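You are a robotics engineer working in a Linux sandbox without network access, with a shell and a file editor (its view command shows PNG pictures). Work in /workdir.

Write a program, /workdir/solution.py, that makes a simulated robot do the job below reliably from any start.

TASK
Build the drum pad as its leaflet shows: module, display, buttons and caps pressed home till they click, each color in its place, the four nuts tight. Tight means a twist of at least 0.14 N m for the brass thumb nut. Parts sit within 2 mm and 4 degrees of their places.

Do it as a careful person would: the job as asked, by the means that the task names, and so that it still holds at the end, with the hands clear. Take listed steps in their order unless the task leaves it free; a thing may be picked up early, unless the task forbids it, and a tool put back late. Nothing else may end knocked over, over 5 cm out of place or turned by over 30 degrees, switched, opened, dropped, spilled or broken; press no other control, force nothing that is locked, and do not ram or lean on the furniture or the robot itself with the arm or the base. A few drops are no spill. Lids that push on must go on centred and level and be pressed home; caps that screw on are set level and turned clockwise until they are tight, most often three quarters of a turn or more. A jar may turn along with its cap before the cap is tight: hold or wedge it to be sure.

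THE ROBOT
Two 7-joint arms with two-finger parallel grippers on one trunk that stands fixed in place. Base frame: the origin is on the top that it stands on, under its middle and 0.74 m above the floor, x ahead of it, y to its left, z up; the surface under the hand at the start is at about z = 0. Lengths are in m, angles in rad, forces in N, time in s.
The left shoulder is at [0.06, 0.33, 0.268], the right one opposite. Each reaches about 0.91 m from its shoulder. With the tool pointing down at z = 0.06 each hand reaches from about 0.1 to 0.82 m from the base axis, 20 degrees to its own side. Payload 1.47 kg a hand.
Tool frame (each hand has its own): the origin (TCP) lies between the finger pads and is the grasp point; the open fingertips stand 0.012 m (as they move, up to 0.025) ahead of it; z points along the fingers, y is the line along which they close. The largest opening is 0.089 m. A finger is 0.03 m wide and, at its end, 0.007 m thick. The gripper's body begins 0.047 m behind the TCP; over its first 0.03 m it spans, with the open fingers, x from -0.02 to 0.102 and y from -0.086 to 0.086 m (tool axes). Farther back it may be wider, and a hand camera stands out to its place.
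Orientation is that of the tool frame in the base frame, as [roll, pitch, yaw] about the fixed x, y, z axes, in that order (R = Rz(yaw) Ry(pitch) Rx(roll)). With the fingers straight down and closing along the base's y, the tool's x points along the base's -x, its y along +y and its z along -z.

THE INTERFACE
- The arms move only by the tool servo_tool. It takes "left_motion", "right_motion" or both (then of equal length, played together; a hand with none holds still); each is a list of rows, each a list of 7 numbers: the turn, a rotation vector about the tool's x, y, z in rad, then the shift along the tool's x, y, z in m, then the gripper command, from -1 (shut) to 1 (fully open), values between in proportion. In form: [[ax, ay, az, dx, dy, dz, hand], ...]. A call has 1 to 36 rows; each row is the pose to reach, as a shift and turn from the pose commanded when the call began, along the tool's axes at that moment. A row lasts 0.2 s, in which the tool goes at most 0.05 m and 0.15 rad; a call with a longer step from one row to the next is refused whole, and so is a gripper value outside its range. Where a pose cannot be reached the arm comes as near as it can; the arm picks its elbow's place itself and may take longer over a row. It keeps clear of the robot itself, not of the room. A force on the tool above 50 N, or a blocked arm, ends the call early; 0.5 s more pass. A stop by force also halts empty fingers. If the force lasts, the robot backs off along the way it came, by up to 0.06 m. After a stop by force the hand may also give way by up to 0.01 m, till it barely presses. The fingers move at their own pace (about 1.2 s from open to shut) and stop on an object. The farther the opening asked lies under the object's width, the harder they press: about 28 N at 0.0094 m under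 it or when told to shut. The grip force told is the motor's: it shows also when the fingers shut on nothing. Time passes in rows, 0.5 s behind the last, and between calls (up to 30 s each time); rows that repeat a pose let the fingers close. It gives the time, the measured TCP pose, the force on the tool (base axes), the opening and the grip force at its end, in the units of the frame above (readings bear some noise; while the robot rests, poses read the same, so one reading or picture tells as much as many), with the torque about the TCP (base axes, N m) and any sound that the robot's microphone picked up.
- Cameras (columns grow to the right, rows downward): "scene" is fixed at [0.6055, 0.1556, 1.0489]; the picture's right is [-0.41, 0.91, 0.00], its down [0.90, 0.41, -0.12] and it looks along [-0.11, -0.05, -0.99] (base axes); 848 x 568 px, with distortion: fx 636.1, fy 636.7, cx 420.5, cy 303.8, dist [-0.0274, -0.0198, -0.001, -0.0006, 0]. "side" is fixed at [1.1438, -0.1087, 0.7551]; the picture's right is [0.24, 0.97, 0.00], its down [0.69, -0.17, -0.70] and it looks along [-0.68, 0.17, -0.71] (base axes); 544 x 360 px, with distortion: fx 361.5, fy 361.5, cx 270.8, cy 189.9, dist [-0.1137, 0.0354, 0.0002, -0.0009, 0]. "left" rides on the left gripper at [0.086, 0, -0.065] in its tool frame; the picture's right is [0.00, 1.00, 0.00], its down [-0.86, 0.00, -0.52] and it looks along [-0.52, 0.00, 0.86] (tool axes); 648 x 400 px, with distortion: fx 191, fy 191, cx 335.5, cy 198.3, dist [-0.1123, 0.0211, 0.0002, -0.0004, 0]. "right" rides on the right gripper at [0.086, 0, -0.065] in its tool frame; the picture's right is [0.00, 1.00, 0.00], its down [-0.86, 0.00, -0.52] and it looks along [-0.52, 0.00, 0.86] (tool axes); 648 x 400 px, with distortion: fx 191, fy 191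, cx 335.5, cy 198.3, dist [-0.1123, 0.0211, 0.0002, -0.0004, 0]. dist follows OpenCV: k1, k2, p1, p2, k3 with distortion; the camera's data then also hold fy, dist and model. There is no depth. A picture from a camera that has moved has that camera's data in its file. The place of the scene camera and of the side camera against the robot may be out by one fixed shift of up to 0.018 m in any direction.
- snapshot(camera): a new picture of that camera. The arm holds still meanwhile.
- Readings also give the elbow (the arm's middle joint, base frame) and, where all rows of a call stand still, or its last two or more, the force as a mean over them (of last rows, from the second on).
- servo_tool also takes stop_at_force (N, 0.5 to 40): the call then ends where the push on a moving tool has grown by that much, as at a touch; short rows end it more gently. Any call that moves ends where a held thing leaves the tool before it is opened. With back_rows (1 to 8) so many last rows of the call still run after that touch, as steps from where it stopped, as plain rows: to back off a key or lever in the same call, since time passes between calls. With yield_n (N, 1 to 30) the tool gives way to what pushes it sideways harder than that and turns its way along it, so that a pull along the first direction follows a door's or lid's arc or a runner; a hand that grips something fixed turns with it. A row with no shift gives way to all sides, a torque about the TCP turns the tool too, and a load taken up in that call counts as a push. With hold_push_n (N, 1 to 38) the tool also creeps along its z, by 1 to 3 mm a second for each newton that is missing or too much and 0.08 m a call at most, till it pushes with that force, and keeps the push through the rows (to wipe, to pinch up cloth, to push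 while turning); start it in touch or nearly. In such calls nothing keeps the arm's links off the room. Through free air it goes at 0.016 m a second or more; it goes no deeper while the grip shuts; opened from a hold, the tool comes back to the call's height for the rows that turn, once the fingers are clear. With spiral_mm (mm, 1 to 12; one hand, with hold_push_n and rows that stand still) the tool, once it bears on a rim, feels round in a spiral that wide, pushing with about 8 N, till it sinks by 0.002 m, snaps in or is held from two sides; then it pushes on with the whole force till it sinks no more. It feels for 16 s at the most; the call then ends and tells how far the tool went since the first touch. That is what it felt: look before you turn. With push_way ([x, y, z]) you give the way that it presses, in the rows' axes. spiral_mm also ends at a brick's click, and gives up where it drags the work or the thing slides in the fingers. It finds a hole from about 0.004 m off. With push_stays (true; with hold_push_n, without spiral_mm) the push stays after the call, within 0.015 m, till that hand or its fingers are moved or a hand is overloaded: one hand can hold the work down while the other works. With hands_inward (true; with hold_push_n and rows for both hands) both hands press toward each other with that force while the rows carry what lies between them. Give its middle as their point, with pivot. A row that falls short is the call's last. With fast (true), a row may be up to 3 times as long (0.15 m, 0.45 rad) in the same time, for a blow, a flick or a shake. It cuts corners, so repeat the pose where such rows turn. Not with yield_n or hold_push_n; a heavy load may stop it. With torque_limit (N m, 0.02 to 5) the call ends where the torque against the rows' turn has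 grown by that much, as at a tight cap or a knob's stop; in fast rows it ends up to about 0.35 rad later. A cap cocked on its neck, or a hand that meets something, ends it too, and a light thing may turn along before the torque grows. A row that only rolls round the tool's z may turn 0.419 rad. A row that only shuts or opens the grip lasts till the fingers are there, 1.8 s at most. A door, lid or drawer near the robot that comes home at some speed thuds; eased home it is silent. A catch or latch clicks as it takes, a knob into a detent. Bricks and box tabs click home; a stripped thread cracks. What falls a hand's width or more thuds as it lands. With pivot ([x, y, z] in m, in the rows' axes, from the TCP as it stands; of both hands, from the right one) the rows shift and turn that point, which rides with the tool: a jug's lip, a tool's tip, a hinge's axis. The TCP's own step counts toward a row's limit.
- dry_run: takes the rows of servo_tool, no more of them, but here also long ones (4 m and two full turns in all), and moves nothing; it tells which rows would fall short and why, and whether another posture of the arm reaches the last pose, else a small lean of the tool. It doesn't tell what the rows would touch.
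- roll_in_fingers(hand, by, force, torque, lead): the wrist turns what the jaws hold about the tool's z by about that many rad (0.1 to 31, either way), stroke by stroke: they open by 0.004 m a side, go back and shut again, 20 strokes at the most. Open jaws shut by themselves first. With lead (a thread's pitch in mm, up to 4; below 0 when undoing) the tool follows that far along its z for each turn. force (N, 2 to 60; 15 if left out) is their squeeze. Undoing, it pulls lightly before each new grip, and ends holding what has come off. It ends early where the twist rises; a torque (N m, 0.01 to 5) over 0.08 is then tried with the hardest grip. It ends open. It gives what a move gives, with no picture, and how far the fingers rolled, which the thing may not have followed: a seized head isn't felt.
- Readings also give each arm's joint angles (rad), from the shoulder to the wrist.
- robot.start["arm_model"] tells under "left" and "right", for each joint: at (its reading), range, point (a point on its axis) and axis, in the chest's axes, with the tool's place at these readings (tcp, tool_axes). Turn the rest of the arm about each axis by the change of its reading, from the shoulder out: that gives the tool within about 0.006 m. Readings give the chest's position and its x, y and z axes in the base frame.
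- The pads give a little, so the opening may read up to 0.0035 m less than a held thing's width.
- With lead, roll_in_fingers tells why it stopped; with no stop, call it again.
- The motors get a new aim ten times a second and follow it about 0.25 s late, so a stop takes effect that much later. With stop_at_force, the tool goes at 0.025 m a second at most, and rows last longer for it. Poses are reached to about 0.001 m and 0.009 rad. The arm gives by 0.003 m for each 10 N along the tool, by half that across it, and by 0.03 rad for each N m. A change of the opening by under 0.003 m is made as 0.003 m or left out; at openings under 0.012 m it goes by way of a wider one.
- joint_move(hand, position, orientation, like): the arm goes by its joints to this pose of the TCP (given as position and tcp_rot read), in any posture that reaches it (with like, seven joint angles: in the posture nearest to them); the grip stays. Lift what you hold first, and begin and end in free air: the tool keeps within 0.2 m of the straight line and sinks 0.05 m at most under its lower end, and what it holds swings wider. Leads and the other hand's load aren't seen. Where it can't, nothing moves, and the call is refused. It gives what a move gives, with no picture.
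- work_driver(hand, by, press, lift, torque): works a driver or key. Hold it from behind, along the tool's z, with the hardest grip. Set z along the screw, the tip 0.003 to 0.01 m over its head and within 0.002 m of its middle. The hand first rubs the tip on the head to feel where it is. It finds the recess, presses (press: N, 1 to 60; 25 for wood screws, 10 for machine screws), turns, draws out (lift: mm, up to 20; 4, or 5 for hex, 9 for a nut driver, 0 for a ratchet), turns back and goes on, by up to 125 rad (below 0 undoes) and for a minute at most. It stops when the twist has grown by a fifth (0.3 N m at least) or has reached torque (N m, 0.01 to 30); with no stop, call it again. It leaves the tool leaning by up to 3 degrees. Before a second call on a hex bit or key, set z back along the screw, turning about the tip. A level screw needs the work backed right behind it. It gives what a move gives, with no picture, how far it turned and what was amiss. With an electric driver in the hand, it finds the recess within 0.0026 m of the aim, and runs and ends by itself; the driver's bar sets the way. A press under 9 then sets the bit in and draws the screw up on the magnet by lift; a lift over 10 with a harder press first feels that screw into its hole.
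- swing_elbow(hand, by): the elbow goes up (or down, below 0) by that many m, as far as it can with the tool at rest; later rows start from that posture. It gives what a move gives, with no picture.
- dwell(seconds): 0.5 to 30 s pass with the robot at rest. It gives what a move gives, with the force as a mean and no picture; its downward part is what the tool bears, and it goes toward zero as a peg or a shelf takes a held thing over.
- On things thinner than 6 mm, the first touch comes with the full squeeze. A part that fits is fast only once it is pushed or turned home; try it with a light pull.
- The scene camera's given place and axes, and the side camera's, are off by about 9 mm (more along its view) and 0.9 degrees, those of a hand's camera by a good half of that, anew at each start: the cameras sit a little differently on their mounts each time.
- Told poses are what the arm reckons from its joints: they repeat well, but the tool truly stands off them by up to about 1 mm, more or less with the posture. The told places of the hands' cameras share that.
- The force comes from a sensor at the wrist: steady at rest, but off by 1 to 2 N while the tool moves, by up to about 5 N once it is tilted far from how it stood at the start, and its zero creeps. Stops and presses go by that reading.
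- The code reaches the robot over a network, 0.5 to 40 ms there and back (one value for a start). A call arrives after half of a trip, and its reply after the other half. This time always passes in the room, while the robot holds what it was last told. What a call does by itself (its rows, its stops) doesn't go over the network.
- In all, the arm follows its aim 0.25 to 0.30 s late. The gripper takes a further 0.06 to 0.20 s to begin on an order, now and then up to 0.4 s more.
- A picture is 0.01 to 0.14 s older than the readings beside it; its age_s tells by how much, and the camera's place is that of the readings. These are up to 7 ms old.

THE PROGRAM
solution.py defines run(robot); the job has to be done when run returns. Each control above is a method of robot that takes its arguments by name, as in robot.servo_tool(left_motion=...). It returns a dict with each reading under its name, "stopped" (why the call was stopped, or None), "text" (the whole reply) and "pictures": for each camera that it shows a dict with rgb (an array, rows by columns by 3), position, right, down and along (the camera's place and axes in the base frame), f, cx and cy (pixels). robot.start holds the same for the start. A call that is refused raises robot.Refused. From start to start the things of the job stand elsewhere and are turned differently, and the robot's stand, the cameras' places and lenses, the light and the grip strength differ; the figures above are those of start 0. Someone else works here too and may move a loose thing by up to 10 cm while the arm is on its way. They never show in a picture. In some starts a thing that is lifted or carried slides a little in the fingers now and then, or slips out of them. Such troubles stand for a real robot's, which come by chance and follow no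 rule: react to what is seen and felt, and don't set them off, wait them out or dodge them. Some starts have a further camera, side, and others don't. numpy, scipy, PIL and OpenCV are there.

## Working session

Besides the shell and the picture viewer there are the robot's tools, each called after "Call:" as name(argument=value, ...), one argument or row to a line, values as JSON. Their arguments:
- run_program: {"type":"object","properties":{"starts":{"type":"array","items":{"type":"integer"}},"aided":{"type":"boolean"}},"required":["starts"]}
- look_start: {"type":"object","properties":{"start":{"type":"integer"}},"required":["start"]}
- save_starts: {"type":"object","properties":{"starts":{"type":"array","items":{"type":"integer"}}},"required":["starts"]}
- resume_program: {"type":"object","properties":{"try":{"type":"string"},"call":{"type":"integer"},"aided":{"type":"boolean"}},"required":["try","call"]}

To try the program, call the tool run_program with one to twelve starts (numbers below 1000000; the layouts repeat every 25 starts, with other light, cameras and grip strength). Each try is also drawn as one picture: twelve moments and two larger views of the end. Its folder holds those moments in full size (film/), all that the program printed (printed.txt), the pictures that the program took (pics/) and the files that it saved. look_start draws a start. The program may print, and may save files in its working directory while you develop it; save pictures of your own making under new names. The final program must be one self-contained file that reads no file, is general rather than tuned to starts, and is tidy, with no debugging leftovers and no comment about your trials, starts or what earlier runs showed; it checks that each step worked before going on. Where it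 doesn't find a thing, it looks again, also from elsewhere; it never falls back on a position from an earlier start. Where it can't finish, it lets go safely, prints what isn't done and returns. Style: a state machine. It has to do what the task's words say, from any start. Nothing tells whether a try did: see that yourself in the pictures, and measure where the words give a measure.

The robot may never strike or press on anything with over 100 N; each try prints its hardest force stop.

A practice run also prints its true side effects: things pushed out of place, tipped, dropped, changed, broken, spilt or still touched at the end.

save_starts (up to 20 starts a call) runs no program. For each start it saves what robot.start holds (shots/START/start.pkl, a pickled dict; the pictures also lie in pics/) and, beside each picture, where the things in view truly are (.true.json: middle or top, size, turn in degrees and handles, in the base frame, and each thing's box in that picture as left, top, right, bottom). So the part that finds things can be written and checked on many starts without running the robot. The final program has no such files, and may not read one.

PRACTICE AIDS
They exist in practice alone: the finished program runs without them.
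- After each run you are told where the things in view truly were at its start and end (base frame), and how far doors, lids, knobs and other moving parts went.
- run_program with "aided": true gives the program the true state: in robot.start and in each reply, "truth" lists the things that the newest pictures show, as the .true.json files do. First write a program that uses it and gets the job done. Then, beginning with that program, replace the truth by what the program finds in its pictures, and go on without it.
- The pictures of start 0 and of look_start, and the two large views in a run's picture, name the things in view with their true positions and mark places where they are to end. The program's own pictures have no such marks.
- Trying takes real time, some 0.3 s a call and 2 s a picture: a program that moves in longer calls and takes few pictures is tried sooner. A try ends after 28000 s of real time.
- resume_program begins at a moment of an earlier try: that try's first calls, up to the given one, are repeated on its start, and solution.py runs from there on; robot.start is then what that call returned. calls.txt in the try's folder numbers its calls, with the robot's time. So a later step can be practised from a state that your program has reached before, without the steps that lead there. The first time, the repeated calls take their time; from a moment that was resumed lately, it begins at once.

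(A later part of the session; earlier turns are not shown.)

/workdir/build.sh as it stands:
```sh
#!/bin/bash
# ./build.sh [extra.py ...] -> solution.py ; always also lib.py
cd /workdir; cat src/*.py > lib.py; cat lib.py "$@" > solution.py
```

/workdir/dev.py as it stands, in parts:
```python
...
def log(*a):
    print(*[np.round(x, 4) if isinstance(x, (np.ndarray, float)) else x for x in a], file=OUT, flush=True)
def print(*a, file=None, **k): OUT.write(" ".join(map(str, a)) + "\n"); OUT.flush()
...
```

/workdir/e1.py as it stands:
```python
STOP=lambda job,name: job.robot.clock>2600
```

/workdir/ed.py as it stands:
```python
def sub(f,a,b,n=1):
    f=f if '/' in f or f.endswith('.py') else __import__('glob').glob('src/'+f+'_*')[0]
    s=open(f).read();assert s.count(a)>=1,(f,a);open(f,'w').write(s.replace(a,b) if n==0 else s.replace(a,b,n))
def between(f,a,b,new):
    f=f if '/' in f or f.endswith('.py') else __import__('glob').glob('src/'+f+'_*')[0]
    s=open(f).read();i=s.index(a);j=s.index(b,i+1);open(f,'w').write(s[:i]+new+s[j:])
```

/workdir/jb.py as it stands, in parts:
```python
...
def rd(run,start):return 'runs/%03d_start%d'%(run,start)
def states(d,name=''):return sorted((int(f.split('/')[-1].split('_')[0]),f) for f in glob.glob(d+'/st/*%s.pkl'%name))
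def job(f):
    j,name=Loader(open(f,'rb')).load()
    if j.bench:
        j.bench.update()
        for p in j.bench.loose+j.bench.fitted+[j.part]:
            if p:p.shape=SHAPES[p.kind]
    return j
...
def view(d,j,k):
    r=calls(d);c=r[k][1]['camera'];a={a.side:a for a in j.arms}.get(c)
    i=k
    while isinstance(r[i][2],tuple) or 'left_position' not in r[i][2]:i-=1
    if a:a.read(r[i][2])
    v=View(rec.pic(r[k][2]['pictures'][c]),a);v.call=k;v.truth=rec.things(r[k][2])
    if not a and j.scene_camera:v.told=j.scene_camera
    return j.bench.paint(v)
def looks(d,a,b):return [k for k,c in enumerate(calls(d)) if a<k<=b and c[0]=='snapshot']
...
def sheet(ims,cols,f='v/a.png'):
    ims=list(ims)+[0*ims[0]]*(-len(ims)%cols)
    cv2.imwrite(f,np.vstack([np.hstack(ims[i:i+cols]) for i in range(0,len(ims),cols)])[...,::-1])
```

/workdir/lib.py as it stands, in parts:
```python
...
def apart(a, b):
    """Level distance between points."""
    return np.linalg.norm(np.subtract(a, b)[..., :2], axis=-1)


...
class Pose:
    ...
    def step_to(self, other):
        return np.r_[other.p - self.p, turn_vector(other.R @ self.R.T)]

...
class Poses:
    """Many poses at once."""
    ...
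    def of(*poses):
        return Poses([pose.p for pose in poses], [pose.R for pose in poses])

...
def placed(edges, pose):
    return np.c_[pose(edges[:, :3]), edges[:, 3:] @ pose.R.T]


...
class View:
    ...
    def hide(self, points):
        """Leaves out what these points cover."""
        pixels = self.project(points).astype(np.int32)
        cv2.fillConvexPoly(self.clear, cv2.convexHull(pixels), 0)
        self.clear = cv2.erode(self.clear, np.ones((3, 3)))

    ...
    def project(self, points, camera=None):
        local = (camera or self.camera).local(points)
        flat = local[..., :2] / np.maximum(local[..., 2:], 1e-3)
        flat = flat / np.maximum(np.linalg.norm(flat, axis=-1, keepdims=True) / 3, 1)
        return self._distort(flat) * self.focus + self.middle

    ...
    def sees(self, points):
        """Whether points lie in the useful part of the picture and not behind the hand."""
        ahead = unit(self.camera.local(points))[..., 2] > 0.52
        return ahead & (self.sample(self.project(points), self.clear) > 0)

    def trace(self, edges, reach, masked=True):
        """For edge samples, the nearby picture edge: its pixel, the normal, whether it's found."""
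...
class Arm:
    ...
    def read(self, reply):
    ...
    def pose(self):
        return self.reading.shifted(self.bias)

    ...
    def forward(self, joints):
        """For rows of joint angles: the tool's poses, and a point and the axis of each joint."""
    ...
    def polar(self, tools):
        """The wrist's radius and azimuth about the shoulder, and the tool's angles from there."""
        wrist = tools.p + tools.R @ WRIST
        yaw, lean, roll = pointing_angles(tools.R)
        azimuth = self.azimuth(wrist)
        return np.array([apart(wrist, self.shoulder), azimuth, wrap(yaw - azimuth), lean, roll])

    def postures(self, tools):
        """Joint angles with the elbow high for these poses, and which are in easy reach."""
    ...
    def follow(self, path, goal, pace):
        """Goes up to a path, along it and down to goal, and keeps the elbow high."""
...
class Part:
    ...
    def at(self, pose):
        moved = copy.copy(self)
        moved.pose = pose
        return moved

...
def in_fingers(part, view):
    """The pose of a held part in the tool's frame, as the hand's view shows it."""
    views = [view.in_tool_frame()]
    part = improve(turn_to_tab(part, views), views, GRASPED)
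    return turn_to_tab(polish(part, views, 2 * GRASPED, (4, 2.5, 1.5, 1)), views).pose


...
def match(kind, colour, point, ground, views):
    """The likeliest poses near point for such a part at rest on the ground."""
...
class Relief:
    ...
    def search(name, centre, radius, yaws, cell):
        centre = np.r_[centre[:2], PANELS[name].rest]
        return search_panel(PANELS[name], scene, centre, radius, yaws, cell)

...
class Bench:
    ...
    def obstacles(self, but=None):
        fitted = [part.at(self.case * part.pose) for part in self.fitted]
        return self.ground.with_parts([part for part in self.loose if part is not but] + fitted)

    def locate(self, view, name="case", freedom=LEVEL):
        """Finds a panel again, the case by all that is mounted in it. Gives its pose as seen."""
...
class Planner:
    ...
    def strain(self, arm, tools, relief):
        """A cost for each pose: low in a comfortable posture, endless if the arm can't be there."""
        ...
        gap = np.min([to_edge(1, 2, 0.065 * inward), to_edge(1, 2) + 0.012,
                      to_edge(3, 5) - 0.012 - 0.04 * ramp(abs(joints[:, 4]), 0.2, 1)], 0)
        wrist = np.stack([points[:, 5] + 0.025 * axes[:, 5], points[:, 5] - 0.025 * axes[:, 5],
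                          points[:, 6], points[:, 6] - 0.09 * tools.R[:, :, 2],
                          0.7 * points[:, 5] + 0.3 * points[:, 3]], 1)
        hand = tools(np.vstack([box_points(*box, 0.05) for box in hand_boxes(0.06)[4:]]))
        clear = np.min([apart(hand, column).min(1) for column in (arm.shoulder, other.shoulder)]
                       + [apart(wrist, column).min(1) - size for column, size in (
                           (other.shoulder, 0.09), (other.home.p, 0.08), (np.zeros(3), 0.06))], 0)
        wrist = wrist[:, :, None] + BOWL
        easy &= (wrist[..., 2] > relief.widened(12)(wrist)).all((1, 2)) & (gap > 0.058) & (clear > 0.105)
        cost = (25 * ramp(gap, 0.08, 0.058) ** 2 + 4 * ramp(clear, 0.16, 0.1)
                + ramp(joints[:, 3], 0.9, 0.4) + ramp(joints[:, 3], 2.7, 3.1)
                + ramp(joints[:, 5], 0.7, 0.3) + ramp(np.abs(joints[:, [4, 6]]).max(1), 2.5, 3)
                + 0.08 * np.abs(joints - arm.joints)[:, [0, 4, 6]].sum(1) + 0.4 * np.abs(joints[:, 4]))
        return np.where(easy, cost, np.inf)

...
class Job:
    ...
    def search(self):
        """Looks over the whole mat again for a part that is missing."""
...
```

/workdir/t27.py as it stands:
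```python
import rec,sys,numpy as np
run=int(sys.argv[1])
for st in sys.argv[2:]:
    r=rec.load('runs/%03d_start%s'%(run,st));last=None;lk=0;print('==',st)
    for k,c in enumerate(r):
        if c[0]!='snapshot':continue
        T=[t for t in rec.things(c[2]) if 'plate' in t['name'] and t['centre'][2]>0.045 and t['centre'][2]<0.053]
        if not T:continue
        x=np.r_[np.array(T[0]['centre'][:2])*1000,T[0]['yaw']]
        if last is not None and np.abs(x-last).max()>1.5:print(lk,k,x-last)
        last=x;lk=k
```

```bash
cd /workdir; sleep 20; cat v/o1.txt | cut -c1-260; pgrep -f t11 | head -2
```

```text
runs/014_start25 18
  the board NONE
  moves 13
runs/014_start27 18
  the plate r FIT c5.9 pick(l-15 r0) put(l-15 R0.44)
  the white button at (-24, -50) tilt 84 R(0.21 0.66) z9: l stage c25.8 pick(l-14 r0) put(l-14 R0.29) | r stage c7.2 pick(l-7 r0) put(l69 R0.59) | r FIT c3.8 pick(l0 r0) put(l0 R0.49) |  2.1s
  the yellow cap at (-38, 52) tilt 0 R(0.93 0.73) z9: r stage c25.5 pick(l54 r0) put(l54 R0.52) | r FIT c4.0 pick(l0 r0) put(l0 R0.39) |  2.1s
  the green cap at (38, 52) tilt 90 R(0.60 0.64) z-0: l stage c25.4 pick(l0 r0) put(l0 R0.60) | r stage c8.8 pick(l0 r0) put(l69 R0.56) | r FIT c0.9 pick(l0 r0) put(l0 R0.38) |  2.1s
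  the blue cap at (72, 52) tilt 0 R(0.80 0.63) z9: r FIT c6.8 pick(l0 r0) put(l0 R0.37) |  2.4s
  moves 14
runs/014_start29 18
  moves 10
runs/014_start30 18
  the blue button at (72, -8) tilt 111 R(0.72 0.70) z-0: l stage c26.8 pick(l11 r0) put(l39 R0.61) | l stage c6.5 pick(l-14 r0) put(l68 R0.51) | l FIT c0.4 pick(l0 r0) put(l0 R0.57) |  1.6s
  moves 8
runs/014_start31 18
  the yellow cap at (-38, 52) tilt 90 R(1.00 0.64) z-0: r stage c16.0 pick(l0 r-14) put(l70 R0.54) | r FIT c0.8 pick(l0 r0) put(l0 R0.42) |  0.8s
  moves 6
runs/014_start34 18
  the board NONE
  the red cap at (-72, 52) tilt 89 R(0.60 0.68) z0: l stage c26.6 pick(l0 r0) put(l0 R0.59) | l stage c7.6 pick(l0 r0) put(l70 R0.56) | l FIT c0.5 pick(l0 r0) put(l0 R0.57) |  2.0s
  the yellow cap at (-38, 52) tilt 0 R(0.85 0.69) z9: r FIT c6.4 pick(l0 r0) put(l0 R0.43) |  2.2s
  moves 12
```

```bash
cd /workdir; cat > t31.py <<'E'
from jb import *
for st in (25,34,27,37):
    d=rd(17,st);S=states(d,'fit_panel');j=job(S[0][1]);a=j.plan.arm
    print(st,a.side,j.bench.panels['board'].p,j.plan.pick.p,j.plan.put.p,j.plan.cost,a.polar(Poses.of(j.plan.pick,j.plan.put)).T)
    for arm in j.arms:
        tools=Poses.of(j.plan.pick,j.plan.put);q,easy=arm.postures(tools);_,pts,ax=arm.forward(q)
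        o=[x for x in j.arms if x is not arm][0]
        print('  ',arm.side,easy,q,[apart(pts[:,5:7],c).min(1) for c in (o.shoulder,o.home.p,np.zeros(3))],j.planner.strain(arm,tools,j.bench.obstacles()))
E
./build.sh dev.py e1.py; OMP_NUM_THREADS=1 python3 t31.py
```

```text
25 right [0.19 0.16 0.03] [0.18 0.14 0.05] [ 0.41 -0.03  0.05] 0.6147617868587113 [[ 0.49  1.32 -2.11 -0.    0.  ]
 [ 0.46  0.71 -1.49 -0.    0.  ]]
   right [ True  True] [[ 1.32  0.33  0.    2.16 -0.    0.64  2.11]
 [ 0.71  0.25  0.    2.29 -0.    0.6   1.49]] [array([0.22, 0.5 ]), array([0.32, 0.49]), array([0.18, 0.36])] [ inf 0.34]
   left [False  True] [[ 1.   -0.54  0.    3.11 -0.    0.57  0.22]
 [ 0.81  0.37  0.    2.12  0.    0.66  0.02]] [array([0.49, 0.46]), array([0.6 , 0.43]), array([0.23, 0.36])] [ inf 0.19]
34 right [0.19 0.16 0.03] [0.18 0.14 0.05] [ 0.41 -0.03  0.05] 0.5950298598249729 [[ 0.49  1.32 -2.11 -0.    0.  ]
 [ 0.46  0.71 -1.49 -0.    0.  ]]
   right [ True  True] [[ 1.32  0.33  0.    2.17 -0.    0.64  2.11]
 [ 0.71  0.25  0.    2.28 -0.    0.6   1.49]] [array([0.22, 0.5 ]), array([0.33, 0.49]), array([0.18, 0.36])] [ inf 0.34]
   left [False  True] [[ 1.   -0.54  0.    3.11  0.    0.57  0.22]
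 [ 0.8   0.36  0.    2.12  0.    0.66  0.02]] [array([0.49, 0.46]), array([0.6 , 0.43]), array([0.23, 0.36])] [ inf 0.19]
27 right [0.19 0.09 0.03] [0.18 0.07 0.05] [ 0.41 -0.1   0.05] 0.9103634333107624 [[ 0.42  1.28  1.07 -0.    0.  ]
 [ 0.42  0.58  1.78 -0.    0.  ]]
   right [ True  True] [[ 1.28  0.16  0.    2.43 -0.    0.56 -1.07]
 [ 0.58  0.14  0.    2.44 -0.    0.55 -1.78]] [array([0.28, 0.55]), array([0.39, 0.56]), array([0.16, 0.37])] [ inf 0.46]
   left [ True False] [[ 1.13 -0.26  0.    2.91  0.    0.49 -2.79]
 [ 0.89  0.51  0.    1.88  0.    0.75 -3.03]] [array([0.42, 0.42]), array([0.53, 0.36]), array([0.19, 0.36])] [4.51  inf]
37 right [0.19 0.09 0.03] [0.18 0.07 0.05] [ 0.41 -0.1   0.05] 0.9031012727493527 [[ 0.42  1.28  1.08 -0.    0.  ]
 [ 0.42  0.58  1.78 -0.    0.  ]]
   right [ True  True] [[ 1.28  0.16  0.    2.43 -0.    0.56 -1.08]
 [ 0.58  0.14  0.    2.44 -0.    0.55 -1.78]] [array([0.28, 0.55]), array([0.39, 0.55]), array([0.16, 0.37])] [ inf 0.46]
   left [ True False] [[ 1.14 -0.26  0.    2.91  0.    0.5  -2.79]
 [ 0.89  0.5   0.    1.89 -0.    0.75 -3.03]] [array([0.42, 0.42]), array([0.53, 0.36]), array([0.19, 0.36])] [4.51  inf]
```

```bash
cd /workdir; python3 - <<'E'
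from ed import *
sub('g','(other.shoulder, 0.09), (other.home.p, 0.08), (np.zeros(3), 0.06))','(other.shoulder, 0.075), (other.home.p, 0.08), (np.zeros(3), 0.005))')
E
./build.sh dev.py e1.py; (OMP_NUM_THREADS=1 python3 t11.py 0 3 > v/o1.txt 2>&1 &) ; OMP_NUM_THREADS=1 timeout 570 python3 t11.py 3 6 > v/o2.txt 2>&1; sleep 25; cat v/o1.txt v/o2.txt | cut -c1-200
```

```text
runs/014_start25 18
  moves 13
runs/014_start27 18
  the plate r FIT c5.9 pick(l-15 r0) put(l-15 R0.44)
  the white button at (-24, -50) tilt 84 R(0.21 0.66) z9: l stage c25.8 pick(l-14 r0) put(l-14 R0.29) | r stage c7.2 pick(l-7 r0) put(l69 R0.59) | r FIT c2.9 pick(l0 r0) put(l0 R0.49) |  2.4s
  the yellow cap at (-38, 52) tilt 0 R(0.93 0.73) z9: r stage c25.5 pick(l54 r0) put(l54 R0.52) | r FIT c4.0 pick(l0 r0) put(l0 R0.39) |  2.2s
  the green cap at (38, 52) tilt 90 R(0.60 0.64) z-0: l stage c25.4 pick(l0 r0) put(l0 R0.60) | r stage c8.4 pick(l0 r0) put(l70 R0.57) | r FIT c0.7 pick(l0 r0) put(l0 R0.38) |  2.2s
  the blue cap at (72, 52) tilt 0 R(0.80 0.63) z9: r FIT c6.8 pick(l0 r0) put(l0 R0.37) |  2.4s
  moves 13
runs/014_start29 18
  moves 10
runs/014_start30 18
  the blue button at (72, -8) tilt 111 R(0.72 0.70) z-0: l stage c26.8 pick(l11 r0) put(l39 R0.61) | l stage c6.5 pick(l-14 r0) put(l68 R0.51) | l FIT c0.4 pick(l0 r0) put(l0 R0.57) |  1.8s
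  moves 8
runs/014_start31 18
  the yellow cap at (-38, 52) tilt 90 R(1.00 0.64) z-0: r stage c16.0 pick(l0 r-14) put(l70 R0.54) | r FIT c0.8 pick(l0 r0) put(l0 R0.42) |  0.9s
  moves 6
runs/014_start34 18
  the red cap at (-72, 52) tilt 89 R(0.60 0.68) z0: l stage c26.6 pick(l0 r0) put(l0 R0.59) | l stage c7.6 pick(l0 r0) put(l70 R0.56) | l FIT c0.5 pick(l0 r0) put(l0 R0.57) |  2.0s
  the yellow cap at (-38, 52) tilt 0 R(0.85 0.69) z9: r FIT c6.4 pick(l0 r0) put(l0 R0.43) |  2.3s
  moves 12
```

Call:
run_program(
  starts=[50,51,52,53,54,55,56,57,58,59],
  aided=true,
)

```text
start 50: the program ran to its end; ended at 2013 s after 1642 calls; force stops 0; side effects: none; picture: runs/018_start50/film.png
truly, at the start (base frame, m): encoder board middle [0.193, 0.158, 0.045], turned 135.0 degrees; face plate middle [0.619, -0.244, 0.025], turned 135.0 degrees; controller module middle [0.569, 0.014, 0.016], turned -129.0 degrees; round display middle [0.578, -0.081, 0.019], turned -94.0 degrees; brass thumb nut middle [0.575, 0.09, 0.016], turned 166.0 degrees; brass thumb nut middle [0.673, -0.135, 0.016], turned 174.0 degrees; brass thumb nut middle [0.722, -0.038, 0.009], turned 141.0 degrees; brass thumb nut middle [0.351, 0.115, 0.016], turned 29.0 degrees; arcade button middle [0.294, 0.271, 0.023], turned 53.0 degrees; arcade button middle [0.34, 0.346, 0.018], turned 27.0 degrees; arcade button middle [0.223, 0.315, 0.028], turned 135.0 degrees; arcade button middle [0.376, 0.277, 0.023], turned 177.0 degrees; arcade button middle [0.269, 0.361, 0.028], turned 135.0 degrees; arcade button middle [0.415, 0.186, 0.023], turned -24.0 degrees; arcade button middle [0.336, 0.17, 0.023], turned -62.0 degrees; arcade button middle [0.478, 0.154,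 0.023], turned -94.0 degrees
truly, at the end (base frame, m): encoder board middle [0.424, -0.021, 0.045], turned 135.0 degrees; face plate middle [0.426, -0.021, 0.051], turned 136.0 degrees; controller module middle [0.449, -0.073, 0.033], turned 135.0 degrees; round display middle [0.388, -0.058, 0.041], turned 134.0 degrees; brass thumb nut middle [0.546, -0.04, 0.059], turned 117.0 degrees; brass thumb nut middle [0.303, -0.003, 0.059], turned -169.0 degrees; brass thumb nut middle [0.446, -0.143, 0.059], turned 162.0 degrees; brass thumb nut middle [0.404, 0.1, 0.059], turned -15.0 degrees; arcade button middle [0.443, 0.031, 0.045], turned 40.0 degrees; arcade button middle [0.448, -0.032, 0.045], turned 25.0 degrees; arcade button middle [0.414, 0.001, 0.045], turned 81.0 degrees; arcade button middle [0.38, 0.035, 0.045], turned 60.0 degrees; arcade button middle [0.512, -0.036, 0.045], turned 104.0 degrees; arcade button middle [0.478, -0.002, 0.045], turned -119.0 degrees; arcade button middle [0.483, -0.066, 0.045], turned -95.0 degrees; arcade button middle [0.409, 0.065, 0.045], turned -59.0 degrees

start 51: the program ran to its end; ended at 1595 s after 1028 calls; force stops 0; side effects: none; picture: runs/018_start51/film.png
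truly, at the start (base frame, m): encoder board middle [0.448, 0.275, 0.045], turned 90.0 degrees; face plate middle [0.465, -0.31, 0.025], turned 90.0 degrees; controller module middle [0.592, -0.224, 0.016], turned 166.0 degrees; round display middle [0.653, 0.244, 0.019], turned 85.0 degrees; brass thumb nut middle [0.564, -0.149, 0.016], turned -66.0 degrees; brass thumb nut middle [0.597, -0.03, 0.016], turned -107.0 degrees; brass thumb nut middle [0.616, 0.046, 0.016], turned -165.0 degrees; brass thumb nut middle [0.607, -0.087, 0.016], turned -76.0 degrees; arcade button middle [0.685, 0.043, 0.018], turned 24.0 degrees; arcade button middle [0.645, 0.305, 0.028], turned 90.0 degrees; arcade button middle [0.58, 0.365, 0.028], turned 90.0 degrees; arcade button middle [0.573, 0.23, 0.022], turned -174.0 degrees; arcade button middle [0.635, 0.359, 0.023], turned 132.0 degrees; arcade button middle [0.58, 0.305, 0.028], turned 90.0 degrees; arcade button middle [0.69, -0.014, 0.017], turned 18.0 degrees; arcade button middle [0.502, 0.157, 0.023], turned 88.0 degrees
truly, at the end (base frame, m): encoder board middle [0.49, -0.01, 0.045], turned 90.0 degrees; face plate middle [0.49, -0.009, 0.051], turned 90.0 degrees; controller module middle [0.47, -0.064, 0.033], turned 90.0 degrees; round display middle [0.438, -0.009, 0.041], turned 91.0 degrees; brass thumb nut middle [0.417, -0.11, 0.059], turned -101.0 degrees; brass thumb nut middle [0.418, 0.09, 0.059], turned -102.0 degrees; brass thumb nut middle [0.562, 0.09, 0.059], turned 176.0 degrees; brass thumb nut middle [0.561, -0.11, 0.059], turned -92.0 degrees; arcade button middle [0.687, 0.04, 0.018], turned 0.0 degrees; arcade button middle [0.498, -0.033, 0.045], turned 59.0 degrees; arcade button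 middle [0.498, 0.015, 0.045], turned 45.0 degrees; arcade button middle [0.624, 0.29, 0.028], turned -74.0 degrees; arcade button middle [0.636, 0.359, 0.023], turned 132.0 degrees; arcade button middle [0.581, 0.305, 0.028], turned 90.0 degrees; arcade button middle [0.498, -0.081, 0.045], turned 30.0 degrees; arcade button middle [0.498, 0.062, 0.046], turned -47.0 degrees

start 52: the program ran to its end; ended at 1736 s after 1188 calls; force stops 0; side effects: none; picture: runs/018_start52/film.png
truly, at the start (base frame, m): encoder board middle [0.193, 0.087, 0.045], turned 135.0 degrees; face plate middle [0.619, -0.315, 0.025], turned 135.0 degrees; controller module middle [0.528, -0.209, 0.016], turned -133.0 degrees; round display middle [0.663, -0.045, 0.015], turned 73.0 degrees; brass thumb nut middle [0.65, -0.144, 0.016], turned 130.0 degrees; brass thumb nut middle [0.612, -0.103, 0.016], turned -19.0 degrees; brass thumb nut middle [0.454, 0.065, 0.016], turned -151.0 degrees; brass thumb nut middle [0.484, 0.167, 0.007], turned -117.0 degrees; arcade button middle [0.315, 0.107, 0.022], turned 84.0 degrees; arcade button middle [0.311, 0.247, 0.028], turned 135.0 degrees; arcade button middle [0.223, 0.244, 0.028], turned 135.0 degrees; arcade button middle [0.603, -0.013, 0.022], turned 70.0 degrees; arcade button middle [0.269, 0.29, 0.028], turned 135.0 degrees; arcade button middle [0.286, 0.201, 0.023], turned 24.0 degrees; arcade button middle [0.34, 0.046, 0.022], turned -78.0 degrees; arcade button middle [0.372, 0.183, 0.023], turned 179.0 degrees
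truly, at the end (base frame, m): encoder board middle [0.423, -0.088, 0.045], turned 135.0 degrees; face plate middle [0.423, -0.088, 0.051], turned 135.0 degrees; controller module middle [0.448, -0.139, 0.032], turned 135.0 degrees; round display middle [0.386, -0.125, 0.041], turned 135.0 degrees; brass thumb nut middle [0.301, -0.068, 0.06], turned 142.0 degrees; brass thumb nut middle [0.544, -0.108, 0.06], turned -38.0 degrees; brass thumb nut middle [0.403, 0.033, 0.059], turned -176.0 degrees; brass thumb nut middle [0.443, -0.21, 0.06], turned -165.0 degrees; arcade button middle [0.48, -0.133, 0.045], turned 24.0 degrees; arcade button middle [0.446, -0.099, 0.045], turned 104.0 degrees; arcade button middle [0.412, -0.065, 0.045], turned 90.0 degrees; arcade button middle [0.378, -0.031, 0.045], turned 29.0 degrees; arcade button middle [0.51, -0.103, 0.045], turned 54.0 degrees; arcade button middle [0.476, -0.07, 0.045], turned -77.0 degrees; arcade button middle [0.442, -0.036, 0.045], turned -52.0 degrees; arcade button middle [0.408, -0.002, 0.045], turned -7.0 degrees

start 53: the program ran to its end; ended at 1181 s after 798 calls; force stops 0; side effects: none; picture: runs/018_start53/film.png
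truly, at the start (base frame, m): encoder board middle [0.448, 0.225, 0.045], turned 90.0 degrees; face plate middle [0.465, -0.36, 0.025], turned 90.0 degrees; controller module middle [0.672, -0.261, 0.016], turned -107.0 degrees; round display middle [0.589, -0.249, 0.019], turned -13.0 degrees; brass thumb nut middle [0.594, -0.025, 0.016], turned -1.0 degrees; brass thumb nut middle [0.649, 0.128, 0.016], turned 170.0 degrees; brass thumb nut middle [0.59, -0.327, 0.016], turned -117.0 degrees; brass thumb nut middle [0.671, 0.037, 0.016], turned -74.0 degrees; arcade button middle [0.589, 0.159, 0.022], turned -115.0 degrees; arcade button middle [0.649, 0.27, 0.022], turned 67.0 degrees; arcade button middle [0.58, 0.315, 0.028], turned 90.0 degrees; arcade button middle [0.558, 0.108, 0.023], turned -16.0 degrees; arcade button middle [0.645, 0.315, 0.028], turned 90.0 degrees; arcade button middle [0.58, 0.255, 0.028], turned 90.0 degrees; arcade button middle [0.489, 0.083, 0.023], turned 109.0 degrees; arcade button middle [0.599, 0.043, 0.023], turned 160.0 degrees
truly, at the end (base frame, m): encoder board middle [0.486, -0.058, 0.045], turned 89.0 degrees; face plate middle [0.487, -0.057, 0.051], turned 89.0 degrees; controller module middle [0.467, -0.112, 0.033], turned 89.0 degrees; round display middle [0.434, -0.057, 0.041], turned 89.0 degrees; brass thumb nut middle [0.559, 0.041, 0.059], turned -13.0 degrees; brass thumb nut middle [0.413, -0.157, 0.059], turned 113.0 degrees; brass thumb nut middle [0.557, -0.159, 0.059], turned -127.0 degrees; brass thumb nut middle [0.415, 0.043, 0.059], turned -117.0 degrees; arcade button middle [0.494, -0.13, 0.045], turned 41.0 degrees; arcade button middle [0.495, -0.082, 0.045], turned 56.0 degrees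; arcade button middle [0.495, -0.034, 0.045], turned 44.0 degrees; arcade button middle [0.538, 0.014, 0.045], turned 39.0 degrees; arcade button middle [0.537, -0.082, 0.045], turned 44.0 degrees; arcade button middle [0.536, -0.13, 0.045], turned 45.0 degrees; arcade button middle [0.537, -0.034, 0.045], turned 56.0 degrees; arcade button middle [0.496, 0.014, 0.045], turned -160.0 degrees

start 54: the program ran to its end; ended at 1432 s after 1003 calls; force stops 0; side effects: none; picture: runs/018_start54/film.png
truly, at the start (base frame, m): encoder board middle [0.448, 0.175, 0.045], turned 90.0 degrees; face plate middle [0.465, -0.41, 0.025], turned 90.0 degrees; controller module middle [0.63, -0.24, 0.016], turned 90.0 degrees; round display middle [0.608, -0.034, 0.019], turned -113.0 degrees; brass thumb nut middle [0.687, -0.311, 0.009], turned -86.0 degrees; brass thumb nut middle [0.574, -0.313, 0.016], turned -100.0 degrees; brass thumb nut middle [0.604, -0.141, 0.016], turned 74.0 degrees; brass thumb nut middle [0.588, -0.253, 0.016], turned -168.0 degrees; arcade button middle [0.553, 0.077, 0.023], turned 59.0 degrees; arcade button middle [0.667, 0.152, 0.022], turned 41.0 degrees; arcade button middle [0.555, 0.273, 0.023], turned 22.0 degrees; arcade button middle [0.634, 0.064, 0.023], turned -72.0 degrees; arcade button middle [0.645, 0.265, 0.028], turned 90.0 degrees; arcade button middle [0.547, 0.179, 0.023], turned 145.0 degrees; arcade button middle [0.67, -0.033, 0.022], turned 50.0 degrees; arcade button middle [0.611, 0.117, 0.023], turned -81.0 degrees
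truly, at the end (base frame, m): encoder board middle [0.484, -0.11, 0.045], turned 89.0 degrees; face plate middle [0.484, -0.11, 0.051], turned 89.0 degrees; controller module middle [0.464, -0.164, 0.033], turned 89.0 degrees; round display middle [0.432, -0.109, 0.041], turned 88.0 degrees; brass thumb nut middle [0.411, -0.209, 0.059], turned -40.0 degrees; brass thumb nut middle [0.555, -0.211, 0.059], turned -109.0 degrees; brass thumb nut middle [0.558, -0.011, 0.059], turned 59.0 degrees; brass thumb nut middle [0.414, -0.009, 0.059], turned -160.0 degrees; arcade button middle [0.534, -0.087, 0.045], turned -91.0 degrees; arcade button middle [0.492, -0.134, 0.045], turned -18.0 degrees; arcade button middle [0.492, -0.086, 0.045], turned 48.0 degrees; arcade button middle [0.535, -0.039, 0.045], turned -121.0 degrees; arcade button middle [0.533, -0.183, 0.045], turned 60.0 degrees; arcade button middle [0.534, -0.135, 0.045], turned 39.0 degrees; arcade button middle [0.491, -0.182, 0.045], turned 4.0 degrees; arcade button middle [0.493, -0.038, 0.045], turned -1.0 degrees

start 55: the program ran to its end; ended at 1544 s after 1162 calls; force stops 0; side effects: none; picture: runs/018_start55/film.png
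truly, at the start (base frame, m): encoder board middle [0.448, 0.175, 0.045], turned 90.0 degrees; face plate middle [0.465, -0.41, 0.025], turned 90.0 degrees; controller module middle [0.615, -0.26, 0.016], turned -70.0 degrees; round display middle [0.623, 0.136, 0.019], turned -66.0 degrees; brass thumb nut middle [0.667, -0.22, 0.016], turned 114.0 degrees; brass thumb nut middle [0.594, -0.154, 0.016], turned -66.0 degrees; brass thumb nut middle [0.549, 0.027, 0.016], turned 137.0 degrees; brass thumb nut middle [0.619, -0.077, 0.016], turned 37.0 degrees; arcade button middle [0.636, 0.072, 0.022], turned -34.0 degrees; arcade button middle [0.617, -0.035, 0.022], turned -51.0 degrees; arcade button middle [0.58, 0.265, 0.028], turned 90.0 degrees; arcade button middle [0.477, 0.049, 0.023], turned 16.0 degrees; arcade button middle [0.658, 0.267, 0.023], turned 160.0 degrees; arcade button middle [0.614, 0.195, 0.023], turned -40.0 degrees; arcade button middle [0.556, 0.076, 0.023], turned -166.0 degrees; arcade button middle [0.686, -0.018, 0.017], turned 28.0 degrees
truly, at the end (base frame, m): encoder board middle [0.487, -0.111, 0.045], turned 91.0 degrees; face plate middle [0.488, -0.11, 0.051], turned 91.0 degrees; controller module middle [0.469, -0.165, 0.033], turned 91.0 degrees; round display middle [0.435, -0.112, 0.041], turned 91.0 degrees; brass thumb nut middle [0.558, -0.01, 0.059], turned -152.0 degrees; brass thumb nut middle [0.417, -0.212, 0.059], turned -116.0 degrees; brass thumb nut middle [0.414, -0.012, 0.059], turned 116.0 degrees; brass thumb nut middle [0.561, -0.21, 0.059], turned -4.0 degrees; arcade button middle [0.497, -0.182, 0.045], turned -114.0 degrees; arcade button middle [0.496, -0.134, 0.045], turned -65.0 degrees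; arcade button middle [0.495, -0.086, 0.045], turned 46.0 degrees; arcade button middle [0.494, -0.038, 0.045], turned -90.0 degrees; arcade button middle [0.538, -0.133, 0.045], turned -166.0 degrees; arcade button middle [0.539, -0.181, 0.045], turned -128.0 degrees; arcade button middle [0.537, -0.086, 0.045], turned -133.0 degrees; arcade button middle [0.536, -0.038, 0.045], turned 45.0 degrees

start 56: the program ran to its end; ended at 1354 s after 932 calls; force stops 0; side effects: none; picture: runs/018_start56/film.png
truly, at the start (base frame, m): encoder board middle [0.448, 0.175, 0.045], turned 90.0 degrees; face plate middle [0.465, -0.41, 0.025], turned 90.0 degrees; controller module middle [0.633, 0.036, 0.016], turned -33.0 degrees; round display middle [0.548, -0.264, 0.019], turned -26.0 degrees; brass thumb nut middle [0.618, -0.25, 0.016], turned -4.0 degrees; brass thumb nut middle [0.626, -0.091, 0.016], turned -23.0 degrees; brass thumb nut middle [0.491, 0.035, 0.016], turned -94.0 degrees; brass thumb nut middle [0.591, -0.174, 0.016], turned 10.0 degrees; arcade button middle [0.542, 0.038, 0.023], turned -84.0 degrees; arcade button middle [0.63, 0.202, 0.023], turned -77.0 degrees; arcade button middle [0.58, 0.265, 0.028], turned 90.0 degrees; arcade button middle [0.652, 0.098, 0.023], turned -7.0 degrees; arcade button middle [0.645, 0.265, 0.028], turned 90.0 degrees; arcade button middle [0.606, -0.023, 0.023], turned 111.0 degrees; arcade button middle [0.567, 0.164, 0.023], turned 82.0 degrees; arcade button middle [0.645, 0.145, 0.028], turned 90.0 degrees
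truly, at the end (base frame, m): encoder board middle [0.485, -0.108, 0.045], turned 90.0 degrees; face plate middle [0.486, -0.108, 0.051], turned 90.0 degrees; controller module middle [0.466, -0.162, 0.033], turned 90.0 degrees; round display middle [0.433, -0.108, 0.041], turned 90.0 degrees; brass thumb nut middle [0.414, -0.009, 0.059], turned 1.0 degrees; brass thumb nut middle [0.558, -0.009, 0.059], turned -48.0 degrees; brass thumb nut middle [0.558, -0.209, 0.059], turned -150.0 degrees; brass thumb nut middle [0.414, -0.209, 0.059], turned 26.0 degrees; arcade button middle [0.536, -0.084, 0.045], turned -127.0 degrees; arcade button middle [0.494, -0.132, 0.045], turned -125.0 degrees; arcade button middle [0.494, -0.084, 0.045], turned 45.0 degrees; arcade button middle [0.536, -0.036, 0.045], turned -118.0 degrees; arcade button middle [0.536, -0.18, 0.045], turned 45.0 degrees; arcade button middle [0.536, -0.132, 0.045], turned 48.0 degrees; arcade button middle [0.494, -0.18, 0.045], turned -112.0 degrees; arcade button middle [0.494, -0.036, 0.045], turned 60.0 degrees

start 57: the program ran to its end; ended at 1615 s after 1097 calls; force stops 0; side effects: none; picture: runs/018_start57/film.png
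truly, at the start (base frame, m): encoder board middle [0.448, 0.175, 0.045], turned 90.0 degrees; face plate middle [0.465, -0.41, 0.025], turned 90.0 degrees; controller module middle [0.658, 0.023, 0.016], turned 89.0 degrees; round display middle [0.63, 0.215, 0.019], turned 92.0 degrees; brass thumb nut middle [0.67, -0.421, 0.016], turned 12.0 degrees; brass thumb nut middle [0.541, -0.247, 0.016], turned -106.0 degrees; brass thumb nut middle [0.67, -0.032, 0.016], turned -85.0 degrees; brass thumb nut middle [0.615, -0.224, 0.016], turned 100.0 degrees; arcade button middle [0.557, 0.149, 0.022], turned 149.0 degrees; arcade button middle [0.567, 0.21, 0.022], turned 46.0 degrees; arcade button middle [0.58, 0.265, 0.028], turned 90.0 degrees; arcade button middle [0.468, 0.055, 0.023], turned 60.0 degrees; arcade button middle [0.645, 0.265, 0.028], turned 90.0 degrees; arcade button middle [0.521, 0.035, 0.023], turned 145.0 degrees; arcade button middle [0.571, 0.043, 0.023], turned 69.0 degrees; arcade button middle [0.548, 0.098, 0.023], turned 157.0 degrees
truly, at the end (base frame, m): encoder board middle [0.486, -0.112, 0.045], turned 90.0 degrees; face plate middle [0.486, -0.112, 0.051], turned 90.0 degrees; controller module middle [0.467, -0.166, 0.033], turned 90.0 degrees; round display middle [0.434, -0.113, 0.041], turned 91.0 degrees; brass thumb nut middle [0.557, -0.012, 0.059], turned 45.0 degrees; brass thumb nut middle [0.413, -0.012, 0.059], turned -107.0 degrees; brass thumb nut middle [0.414, -0.212, 0.059], turned -111.0 degrees; brass thumb nut middle [0.558, -0.212, 0.059], turned 73.0 degrees; arcade button middle [0.494, -0.184, 0.045], turned -95.0 degrees; arcade button middle [0.494, -0.136, 0.045], turned 12.0 degrees; arcade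 button middle [0.494, -0.088, 0.045], turned 45.0 degrees; arcade button middle [0.536, -0.04, 0.045], turned -70.0 degrees; arcade button middle [0.536, -0.184, 0.045], turned 45.0 degrees; arcade button middle [0.536, -0.136, 0.045], turned 35.0 degrees; arcade button middle [0.536, -0.088, 0.045], turned -121.0 degrees; arcade button middle [0.494, -0.04, 0.045], turned 35.0 degrees

start 58: the program ran to its end; ended at 1382 s after 868 calls; force stops 0; side effects: none; picture: runs/018_start58/film.png
truly, at the start (base frame, m): encoder board middle [0.448, 0.275, 0.045], turned 90.0 degrees; face plate middle [0.465, -0.31, 0.025], turned 90.0 degrees; controller module middle [0.582, -0.197, 0.016], turned -115.0 degrees; round display middle [0.627, -0.082, 0.019], turned -158.0 degrees; brass thumb nut middle [0.577, -0.332, 0.016], turned -7.0 degrees; brass thumb nut middle [0.524, -0.157, 0.016], turned 89.0 degrees; brass thumb nut middle [0.545, 0.156, 0.016], turned -3.0 degrees; brass thumb nut middle [0.605, -0.013, 0.016], turned 17.0 degrees; arcade button middle [0.574, 0.213, 0.022], turned 78.0 degrees; arcade button middle [0.599, 0.048, 0.023], turned -46.0 degrees; arcade button middle [0.584, 0.371, 0.023], turned -41.0 degrees; arcade button middle [0.645, 0.185, 0.028], turned 90.0 degrees; arcade button middle [0.686, 0.325, 0.018], turned 25.0 degrees; arcade button middle [0.58, 0.305, 0.028], turned 90.0 degrees; arcade button middle [0.501, 0.147, 0.023], turned 71.0 degrees; arcade button middle [0.66, 0.247, 0.023], turned -141.0 degrees
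truly, at the end (base frame, m): encoder board middle [0.487, -0.009, 0.045], turned 90.0 degrees; face plate middle [0.488, -0.008, 0.051], turned 90.0 degrees; controller module middle [0.468, -0.063, 0.032], turned 90.0 degrees; round display middle [0.435, -0.009, 0.041], turned 90.0 degrees; brass thumb nut middle [0.559, -0.109, 0.059], turned 0.0 degrees; brass thumb nut middle [0.415, -0.109, 0.059], turned 62.0 degrees; brass thumb nut middle [0.559, 0.091, 0.059], turned -43.0 degrees; brass thumb nut middle [0.415, 0.091, 0.059], turned 36.0 degrees; arcade button middle [0.574, 0.213, 0.022], turned 78.0 degrees; arcade button middle [0.496, -0.032, 0.045], turned 53.0 degrees; arcade button middle [0.496, 0.016, 0.045], turned 14.0 degrees; arcade button middle [0.496, 0.064, 0.045], turned 75.0 degrees; arcade button middle [0.61, 0.11, 0.028], turned 140.0 degrees; arcade button middle [0.537, -0.08, 0.045], turned 56.0 degrees; arcade button middle [0.495, -0.08, 0.045], turned -87.0 degrees; arcade button middle [0.661, 0.247, 0.023], turned -141.0 degrees

start 59: the program ran to its end; ended at 1444 s after 994 calls; force stops 0; side effects: none; picture: runs/018_start59/film.png
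truly, at the start (base frame, m): encoder board middle [0.193, 0.158, 0.045], turned 135.0 degrees; face plate middle [0.619, -0.244, 0.025], turned 135.0 degrees; controller module middle [0.664, -0.019, 0.016], turned -138.0 degrees; round display middle [0.435, 0.196, 0.019], turned -59.0 degrees; brass thumb nut middle [0.657, -0.107, 0.016], turned 8.0 degrees; brass thumb nut middle [0.721, -0.073, 0.016], turned 46.0 degrees; brass thumb nut middle [0.517, 0.113, 0.016], turned 135.0 degrees; brass thumb nut middle [0.322, 0.089, 0.016], turned -149.0 degrees; arcade button middle [0.307, 0.23, 0.028], turned 135.0 degrees; arcade button middle [0.337, 0.371, 0.013], turned 60.0 degrees; arcade button middle [0.223, 0.315, 0.028], turned 135.0 degrees; arcade button middle [0.346, 0.12, 0.023], turned -76.0 degrees; arcade button middle [0.288, 0.366, 0.022], turned -23.0 degrees; arcade button middle [0.378, 0.253, 0.023], turned -18.0 degrees; arcade button middle [0.339, 0.183, 0.023], turned -41.0 degrees; arcade button middle [0.387, 0.157, 0.023], turned -10.0 degrees
truly, at the end (base frame, m): encoder board middle [0.418, -0.016, 0.045], turned 134.0 degrees; face plate middle [0.419, -0.015, 0.051], turned 134.0 degrees; controller module middle [0.442, -0.068, 0.032], turned 134.0 degrees; round display middle [0.381, -0.053, 0.041], turned 133.0 degrees; brass thumb nut middle [0.297, 0.005, 0.059], turned 10.0 degrees; brass thumb nut middle [0.54, -0.037, 0.059], turned 20.0 degrees; brass thumb nut middle [0.437, -0.138, 0.059], turned 94.0 degrees; brass thumb nut middle [0.4, 0.106, 0.059], turned -156.0 degrees; arcade button middle [0.475, -0.061, 0.045], turned 105.0 degrees; arcade button middle [0.441, -0.027, 0.045], turned -7.0 degrees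; arcade button middle [0.408, 0.007, 0.045], turned 102.0 degrees; arcade button middle [0.374, 0.042, 0.045], turned -16.0 degrees; arcade button middle [0.505, -0.032, 0.045], turned 22.0 degrees; arcade button middle [0.471, 0.002, 0.045], turned 0.0 degrees; arcade button middle [0.438, 0.037, 0.045], turned 44.0 degrees; arcade button middle [0.404, 0.071, 0.045], turned -43.0 degrees
```

```bash
cd /workdir; cat > sm <<'E'
#!/usr/bin/env python3
# sm RUN : one summary per start
import sys,glob,re
for d in sorted(glob.glob('runs/%03d_start*'%int(sys.argv[1])),key=lambda d:int(d.split('start')[1])):
    if len(sys.argv)>2 and d.split('start')[1] not in sys.argv[2:]:continue
    L=open(d+'/out.txt').read().splitlines();n=0;ev=[];step='';presses=0;name=''
    for l in L:
        m=re.match(r'\s+#(\d+) ',l)
        if m:n=int(m[1])
        if l.startswith('STATE'):
            w=l.split();name=w[3];step=' '.join(w[5:-2]).replace(' at ','').replace(', ',',')
            if name=='search':ev.append('#%d search %s'%(n,step))
        if l.startswith('SETBACK'):ev.append('#%d %s %s: %s'%(n,name,step,re.sub(r'SETBACK the \w+( \w+ at \(.*?\))? ','',l)))
        if m and re.search('lean|would meet|blocked|left the|thud|crack|out of reac',l) and not (ev and ev[-1].startswith('  ') and n-int(ev[-1].split()[0][1:])<6):ev.append('  #%d %s'%(n,l[l.rfind('{'):][:130]))
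        if l.startswith('  held'):presses=0
        if l.startswith('  pressed'):presses+=1
        if l.startswith('  height') and presses>1:ev.append('#%d hops %d %s'%(n,presses,step))
        if 'REFUSED' in l or 'Error' in l:ev.append(l[:200])
    print('==',d,L[-2][:70],'|',L[-1]);print('\n'.join(ev[:40]))
E
chmod +x sm; ./sm 18
```

```text
== runs/018_start50 All done. | END 2012.8 real 4647 rss 377 0 0
#159 hops 7 slate display(0,52)
#161 fit_part slate display(0,52): it has slid in the fingers
#251 hops 7 slate display(0,52)
#253 fit_part slate display(0,52): it has slid in the fingers
#340 hops 7 slate display(0,52)
#342 fit_part slate display(0,52): it has slid in the fingers
#424 hops 7 slate display(0,52)
#426 fit_part slate display(0,52): it has slid in the fingers
#521 hops 7 slate display(0,52)
#523 fit_part slate display(0,52): it has slid in the fingers
#616 hops 7 slate display(0,52)
#618 fit_part slate display(0,52): it has slid in the fingers
#707 hops 7 slate display(0,52)
#865 hops 5 brass nut(100,72)
#1233 hops 2 green button(24,-8)
#1481 fit_part red cap(-72,52): the case doesn't show where it was
== runs/018_start51 Not done: the blue button at (72, -8), the white button at (-72, -50), | END 1594.8 real 3536 rss 383 9 0
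#145 hops 5 slate display(0,52)
#213 hops 3 brass nut(-100,-72)
#521 search yellow button(-24,-8)
#648 hops 5 green button(24,-8)
  #681 {'stopped': 'stopped in row 5: the held thing left the tool; the commanded pose is now the measured '}
#751 hops 7 blue button(72,-8)
#752 fit_part blue button(72,-8): it left the fingers
#755 search blue button(72,-8)
  #1025 {'stopped': 'stopped in row 5: the held thing left the tool; the commanded pose is now the measured o'}
== runs/018_start52 Not done: the brass nut at (-100, 72). | END 1736.2 real 4001 rss 376 0 1
#272 hops 4 brass nut(100,72)
#390 inspect brass nut(-100,72): there is no way to take it
#403 inspect brass nut(-100,72): there is no way to take it
#504 hops 7 brass nut(-100,72)
#684 hops 3 yellow button(-24,-8)
#738 hops 4 green button(24,-8)
#1114 fit_part blue cap(72,52): the case doesn't show where it was
#1131 fit_part blue cap(72,52): the case doesn't show where it was
#1147 fit_part blue cap(72,52): the case doesn't show where it was
== runs/018_start53 All done. | END 1180.8 real 2710 rss 380 0 0

== runs/018_start54 All done. | END 1432.1 real 3181 rss 362 0 0
#168 hops 7 slate display(0,52)
#753 fit_part red button(24,-50): the case doesn't show where it was
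#769 fit_part red button(24,-50): the case doesn't show where it was
== runs/018_start55 All done. | END 1543.7 real 3807 rss 372 0 0
#169 hops 7 slate display(0,52)
#305 hops 11 slate display(0,52)
#305 fit_part slate display(0,52): it doesn't go in
#623 hops 4 brass nut(-100,72)
#978 hops 3 red button(24,-50)
#1105 fit_part green cap(38,52): the case doesn't show where it was
== runs/018_start56 All done. | END 1354.4 real 3023 rss 377 0 0
  #714 {'stopped': 'stopped in row 8: the held thing left the tool; the commanded pose is now the measured '}
#714 fit_part red cap(-72,52): the right arm was stopped on its way
#717 search red cap(-72,52)
#843 fit_part green cap(38,52): the case doesn't show where it was
#859 fit_part green cap(38,52): the case doesn't show where it was
#875 fit_part green cap(38,52): the case doesn't show where it was
== runs/018_start57 Not done: the green cap at (38, 52), the blue cap at (72, 52). | END 1615.0 real 3654 rss 377 2 0
#401 hops 4 brass nut(-100,72)
#762 hops 4 red button(24,-50)
#833 hops 3 blue button(72,-50)
#856 fit_part red cap(-72,52): the case doesn't show where it was
#875 fit_part red cap(-72,52): the case doesn't show where it was
#913 fit_part yellow cap(-38,52): the case doesn't show where it was
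#958 fit_part green cap(38,52): the case doesn't show where it was
#974 fit_part green cap(38,52): the case doesn't show where it was
#990 fit_part green cap(38,52): the case doesn't show where it was
#1006 fit_part green cap(38,52): the case doesn't show where it was
#1022 fit_part green cap(38,52): the case doesn't show where it was
#1038 fit_part green cap(38,52): the case doesn't show where it was
#1054 fit_part green cap(38,52): the case doesn't show where it was
#1070 fit_part green cap(38,52): the case doesn't show where it was
#1087 fit_part green cap(38,52): the case doesn't show where it was
== runs/018_start58 Not done: the white button at (-24, -50), the red button at (24, -50), | END 1382.1 real 2906 rss 376 7 0
  #467 {'stopped': 'stopped in row 7: the held thing left the tool; the commanded pose is now the measured '}
#467 fit_part yellow button(-24,-8): the right arm was stopped on its way
#470 search yellow button(-24,-8)
  #572 {'stopped': 'stopped in row 7: the held thing left the tool; the commanded pose is now the measured o'}
#572 fit_part green button(24,-8): the left arm was stopped on its way
#575 search green button(24,-8)
  #652 {'stopped': 'stopped in row 7: the held thing left the tool; the commanded pose is now the measured o'}
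#652 fit_part white button(-72,-50): the left arm was stopped on its way
#655 search white button(-72,-50)
#727 fit_part white button(-24,-50): the case doesn't show where it was
#743 fit_part white button(-24,-50): the case doesn't show where it was
#759 fit_part white button(-24,-50): the case doesn't show where it was
#775 fit_part white button(-24,-50): the case doesn't show where it was
#792 fit_part white button(-24,-50): the case doesn't show where it was
#809 fit_part white button(-24,-50): the case doesn't show where it was
#827 fit_part white button(-24,-50): the case doesn't show where it was
#843 fit_part white button(-24,-50): the case doesn't show where it was
#860 fit_part white button(-24,-50): the case doesn't show where it was
== runs/018_start59 All done. | END 1443.5 real 3312 rss 365 0 0
#123 hops 3 slate display(0,52)
#293 hops 5 brass nut(100,72)
#811 hops 3 red button(24,-50)
```

```bash
cd /workdir; cat > t32.py <<'E'
from jb import *
import lib
ims=[]
F=lib.fit_edges;log=[]
def fe(edges,pose,views,*a):
    o=F(edges,pose,views,*a);log.append((edges,pose,o));return o
lib.fit_edges=fe
for st,k in [(58,727),(57,958),(56,843),(54,753)]:
    d=rd(18,st);S=[s for s in states(d,'fit_part') if s[0]<k];j=job(S[-1][1]);L=looks(d,S[-1][0],k)[0];v=view(d,j,L)
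    j.held=in_fingers(j.part.at(j.held),v);v.hide(j.arm.pose(j.part.at(j.held).skin));log.clear()
    try:j.bench.locate(v)
    except Setback:pass
    print(st,[(len(e),round(o[1],2),(p.step_to(o[0])*[1e3,1e3,1e3,57,57,57])[[0,1,5]]) for e,p,o in log])
    e,p,o=log[0];E=placed(e,o[0]);s=v.sees(E[:,:3]);px,nrm,f=v.trace(E,1.2);ok=f&(np.abs(((v.project(E[:,:3])-px)*nrm).sum(1))<0.8)
    print(s.sum(),f.sum(),ok.sum())
    im=cv2.resize((255*(v.rgb/255)**0.6).astype(np.uint8),None,fx=1.4,fy=1.4)
    for q,a,b in zip(v.project(E[:,:3]),s,ok):
        if a:cv2.circle(im,tuple(((q+0.5)*1.4).astype(int)),1,(0,255,0) if b else (255,0,255),-1)
    ims.append(im[:480,50:850])
sheet(ims,2)
E
OMP_NUM_THREADS=1 python3 t32.py
```

```text
58 [(241, np.float64(0.42), array([ 0.48,  0.05, -0.07])), (241, np.float64(0.42), array([-1.52,  0.05, -0.08]))]
217 106 90
57 [(203, np.float64(0.35), array([0.75, 0.13, 0.42])), (203, np.float64(0.4), array([-0.94,  2.03,  0.32]))]
159 76 57
56 [(232, np.float64(0.44), array([ 0.15,  0.56, -0.27])), (232, np.float64(0.35), array([-1.69, -0.2 ,  0.91]))]
173 96 76
54 [(251, np.float64(0.42), array([-0.14, -0.29, -0.09])), (251, np.float64(0.43), array([-0.12, -0.24, -0.16]))]
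189 98 80
```

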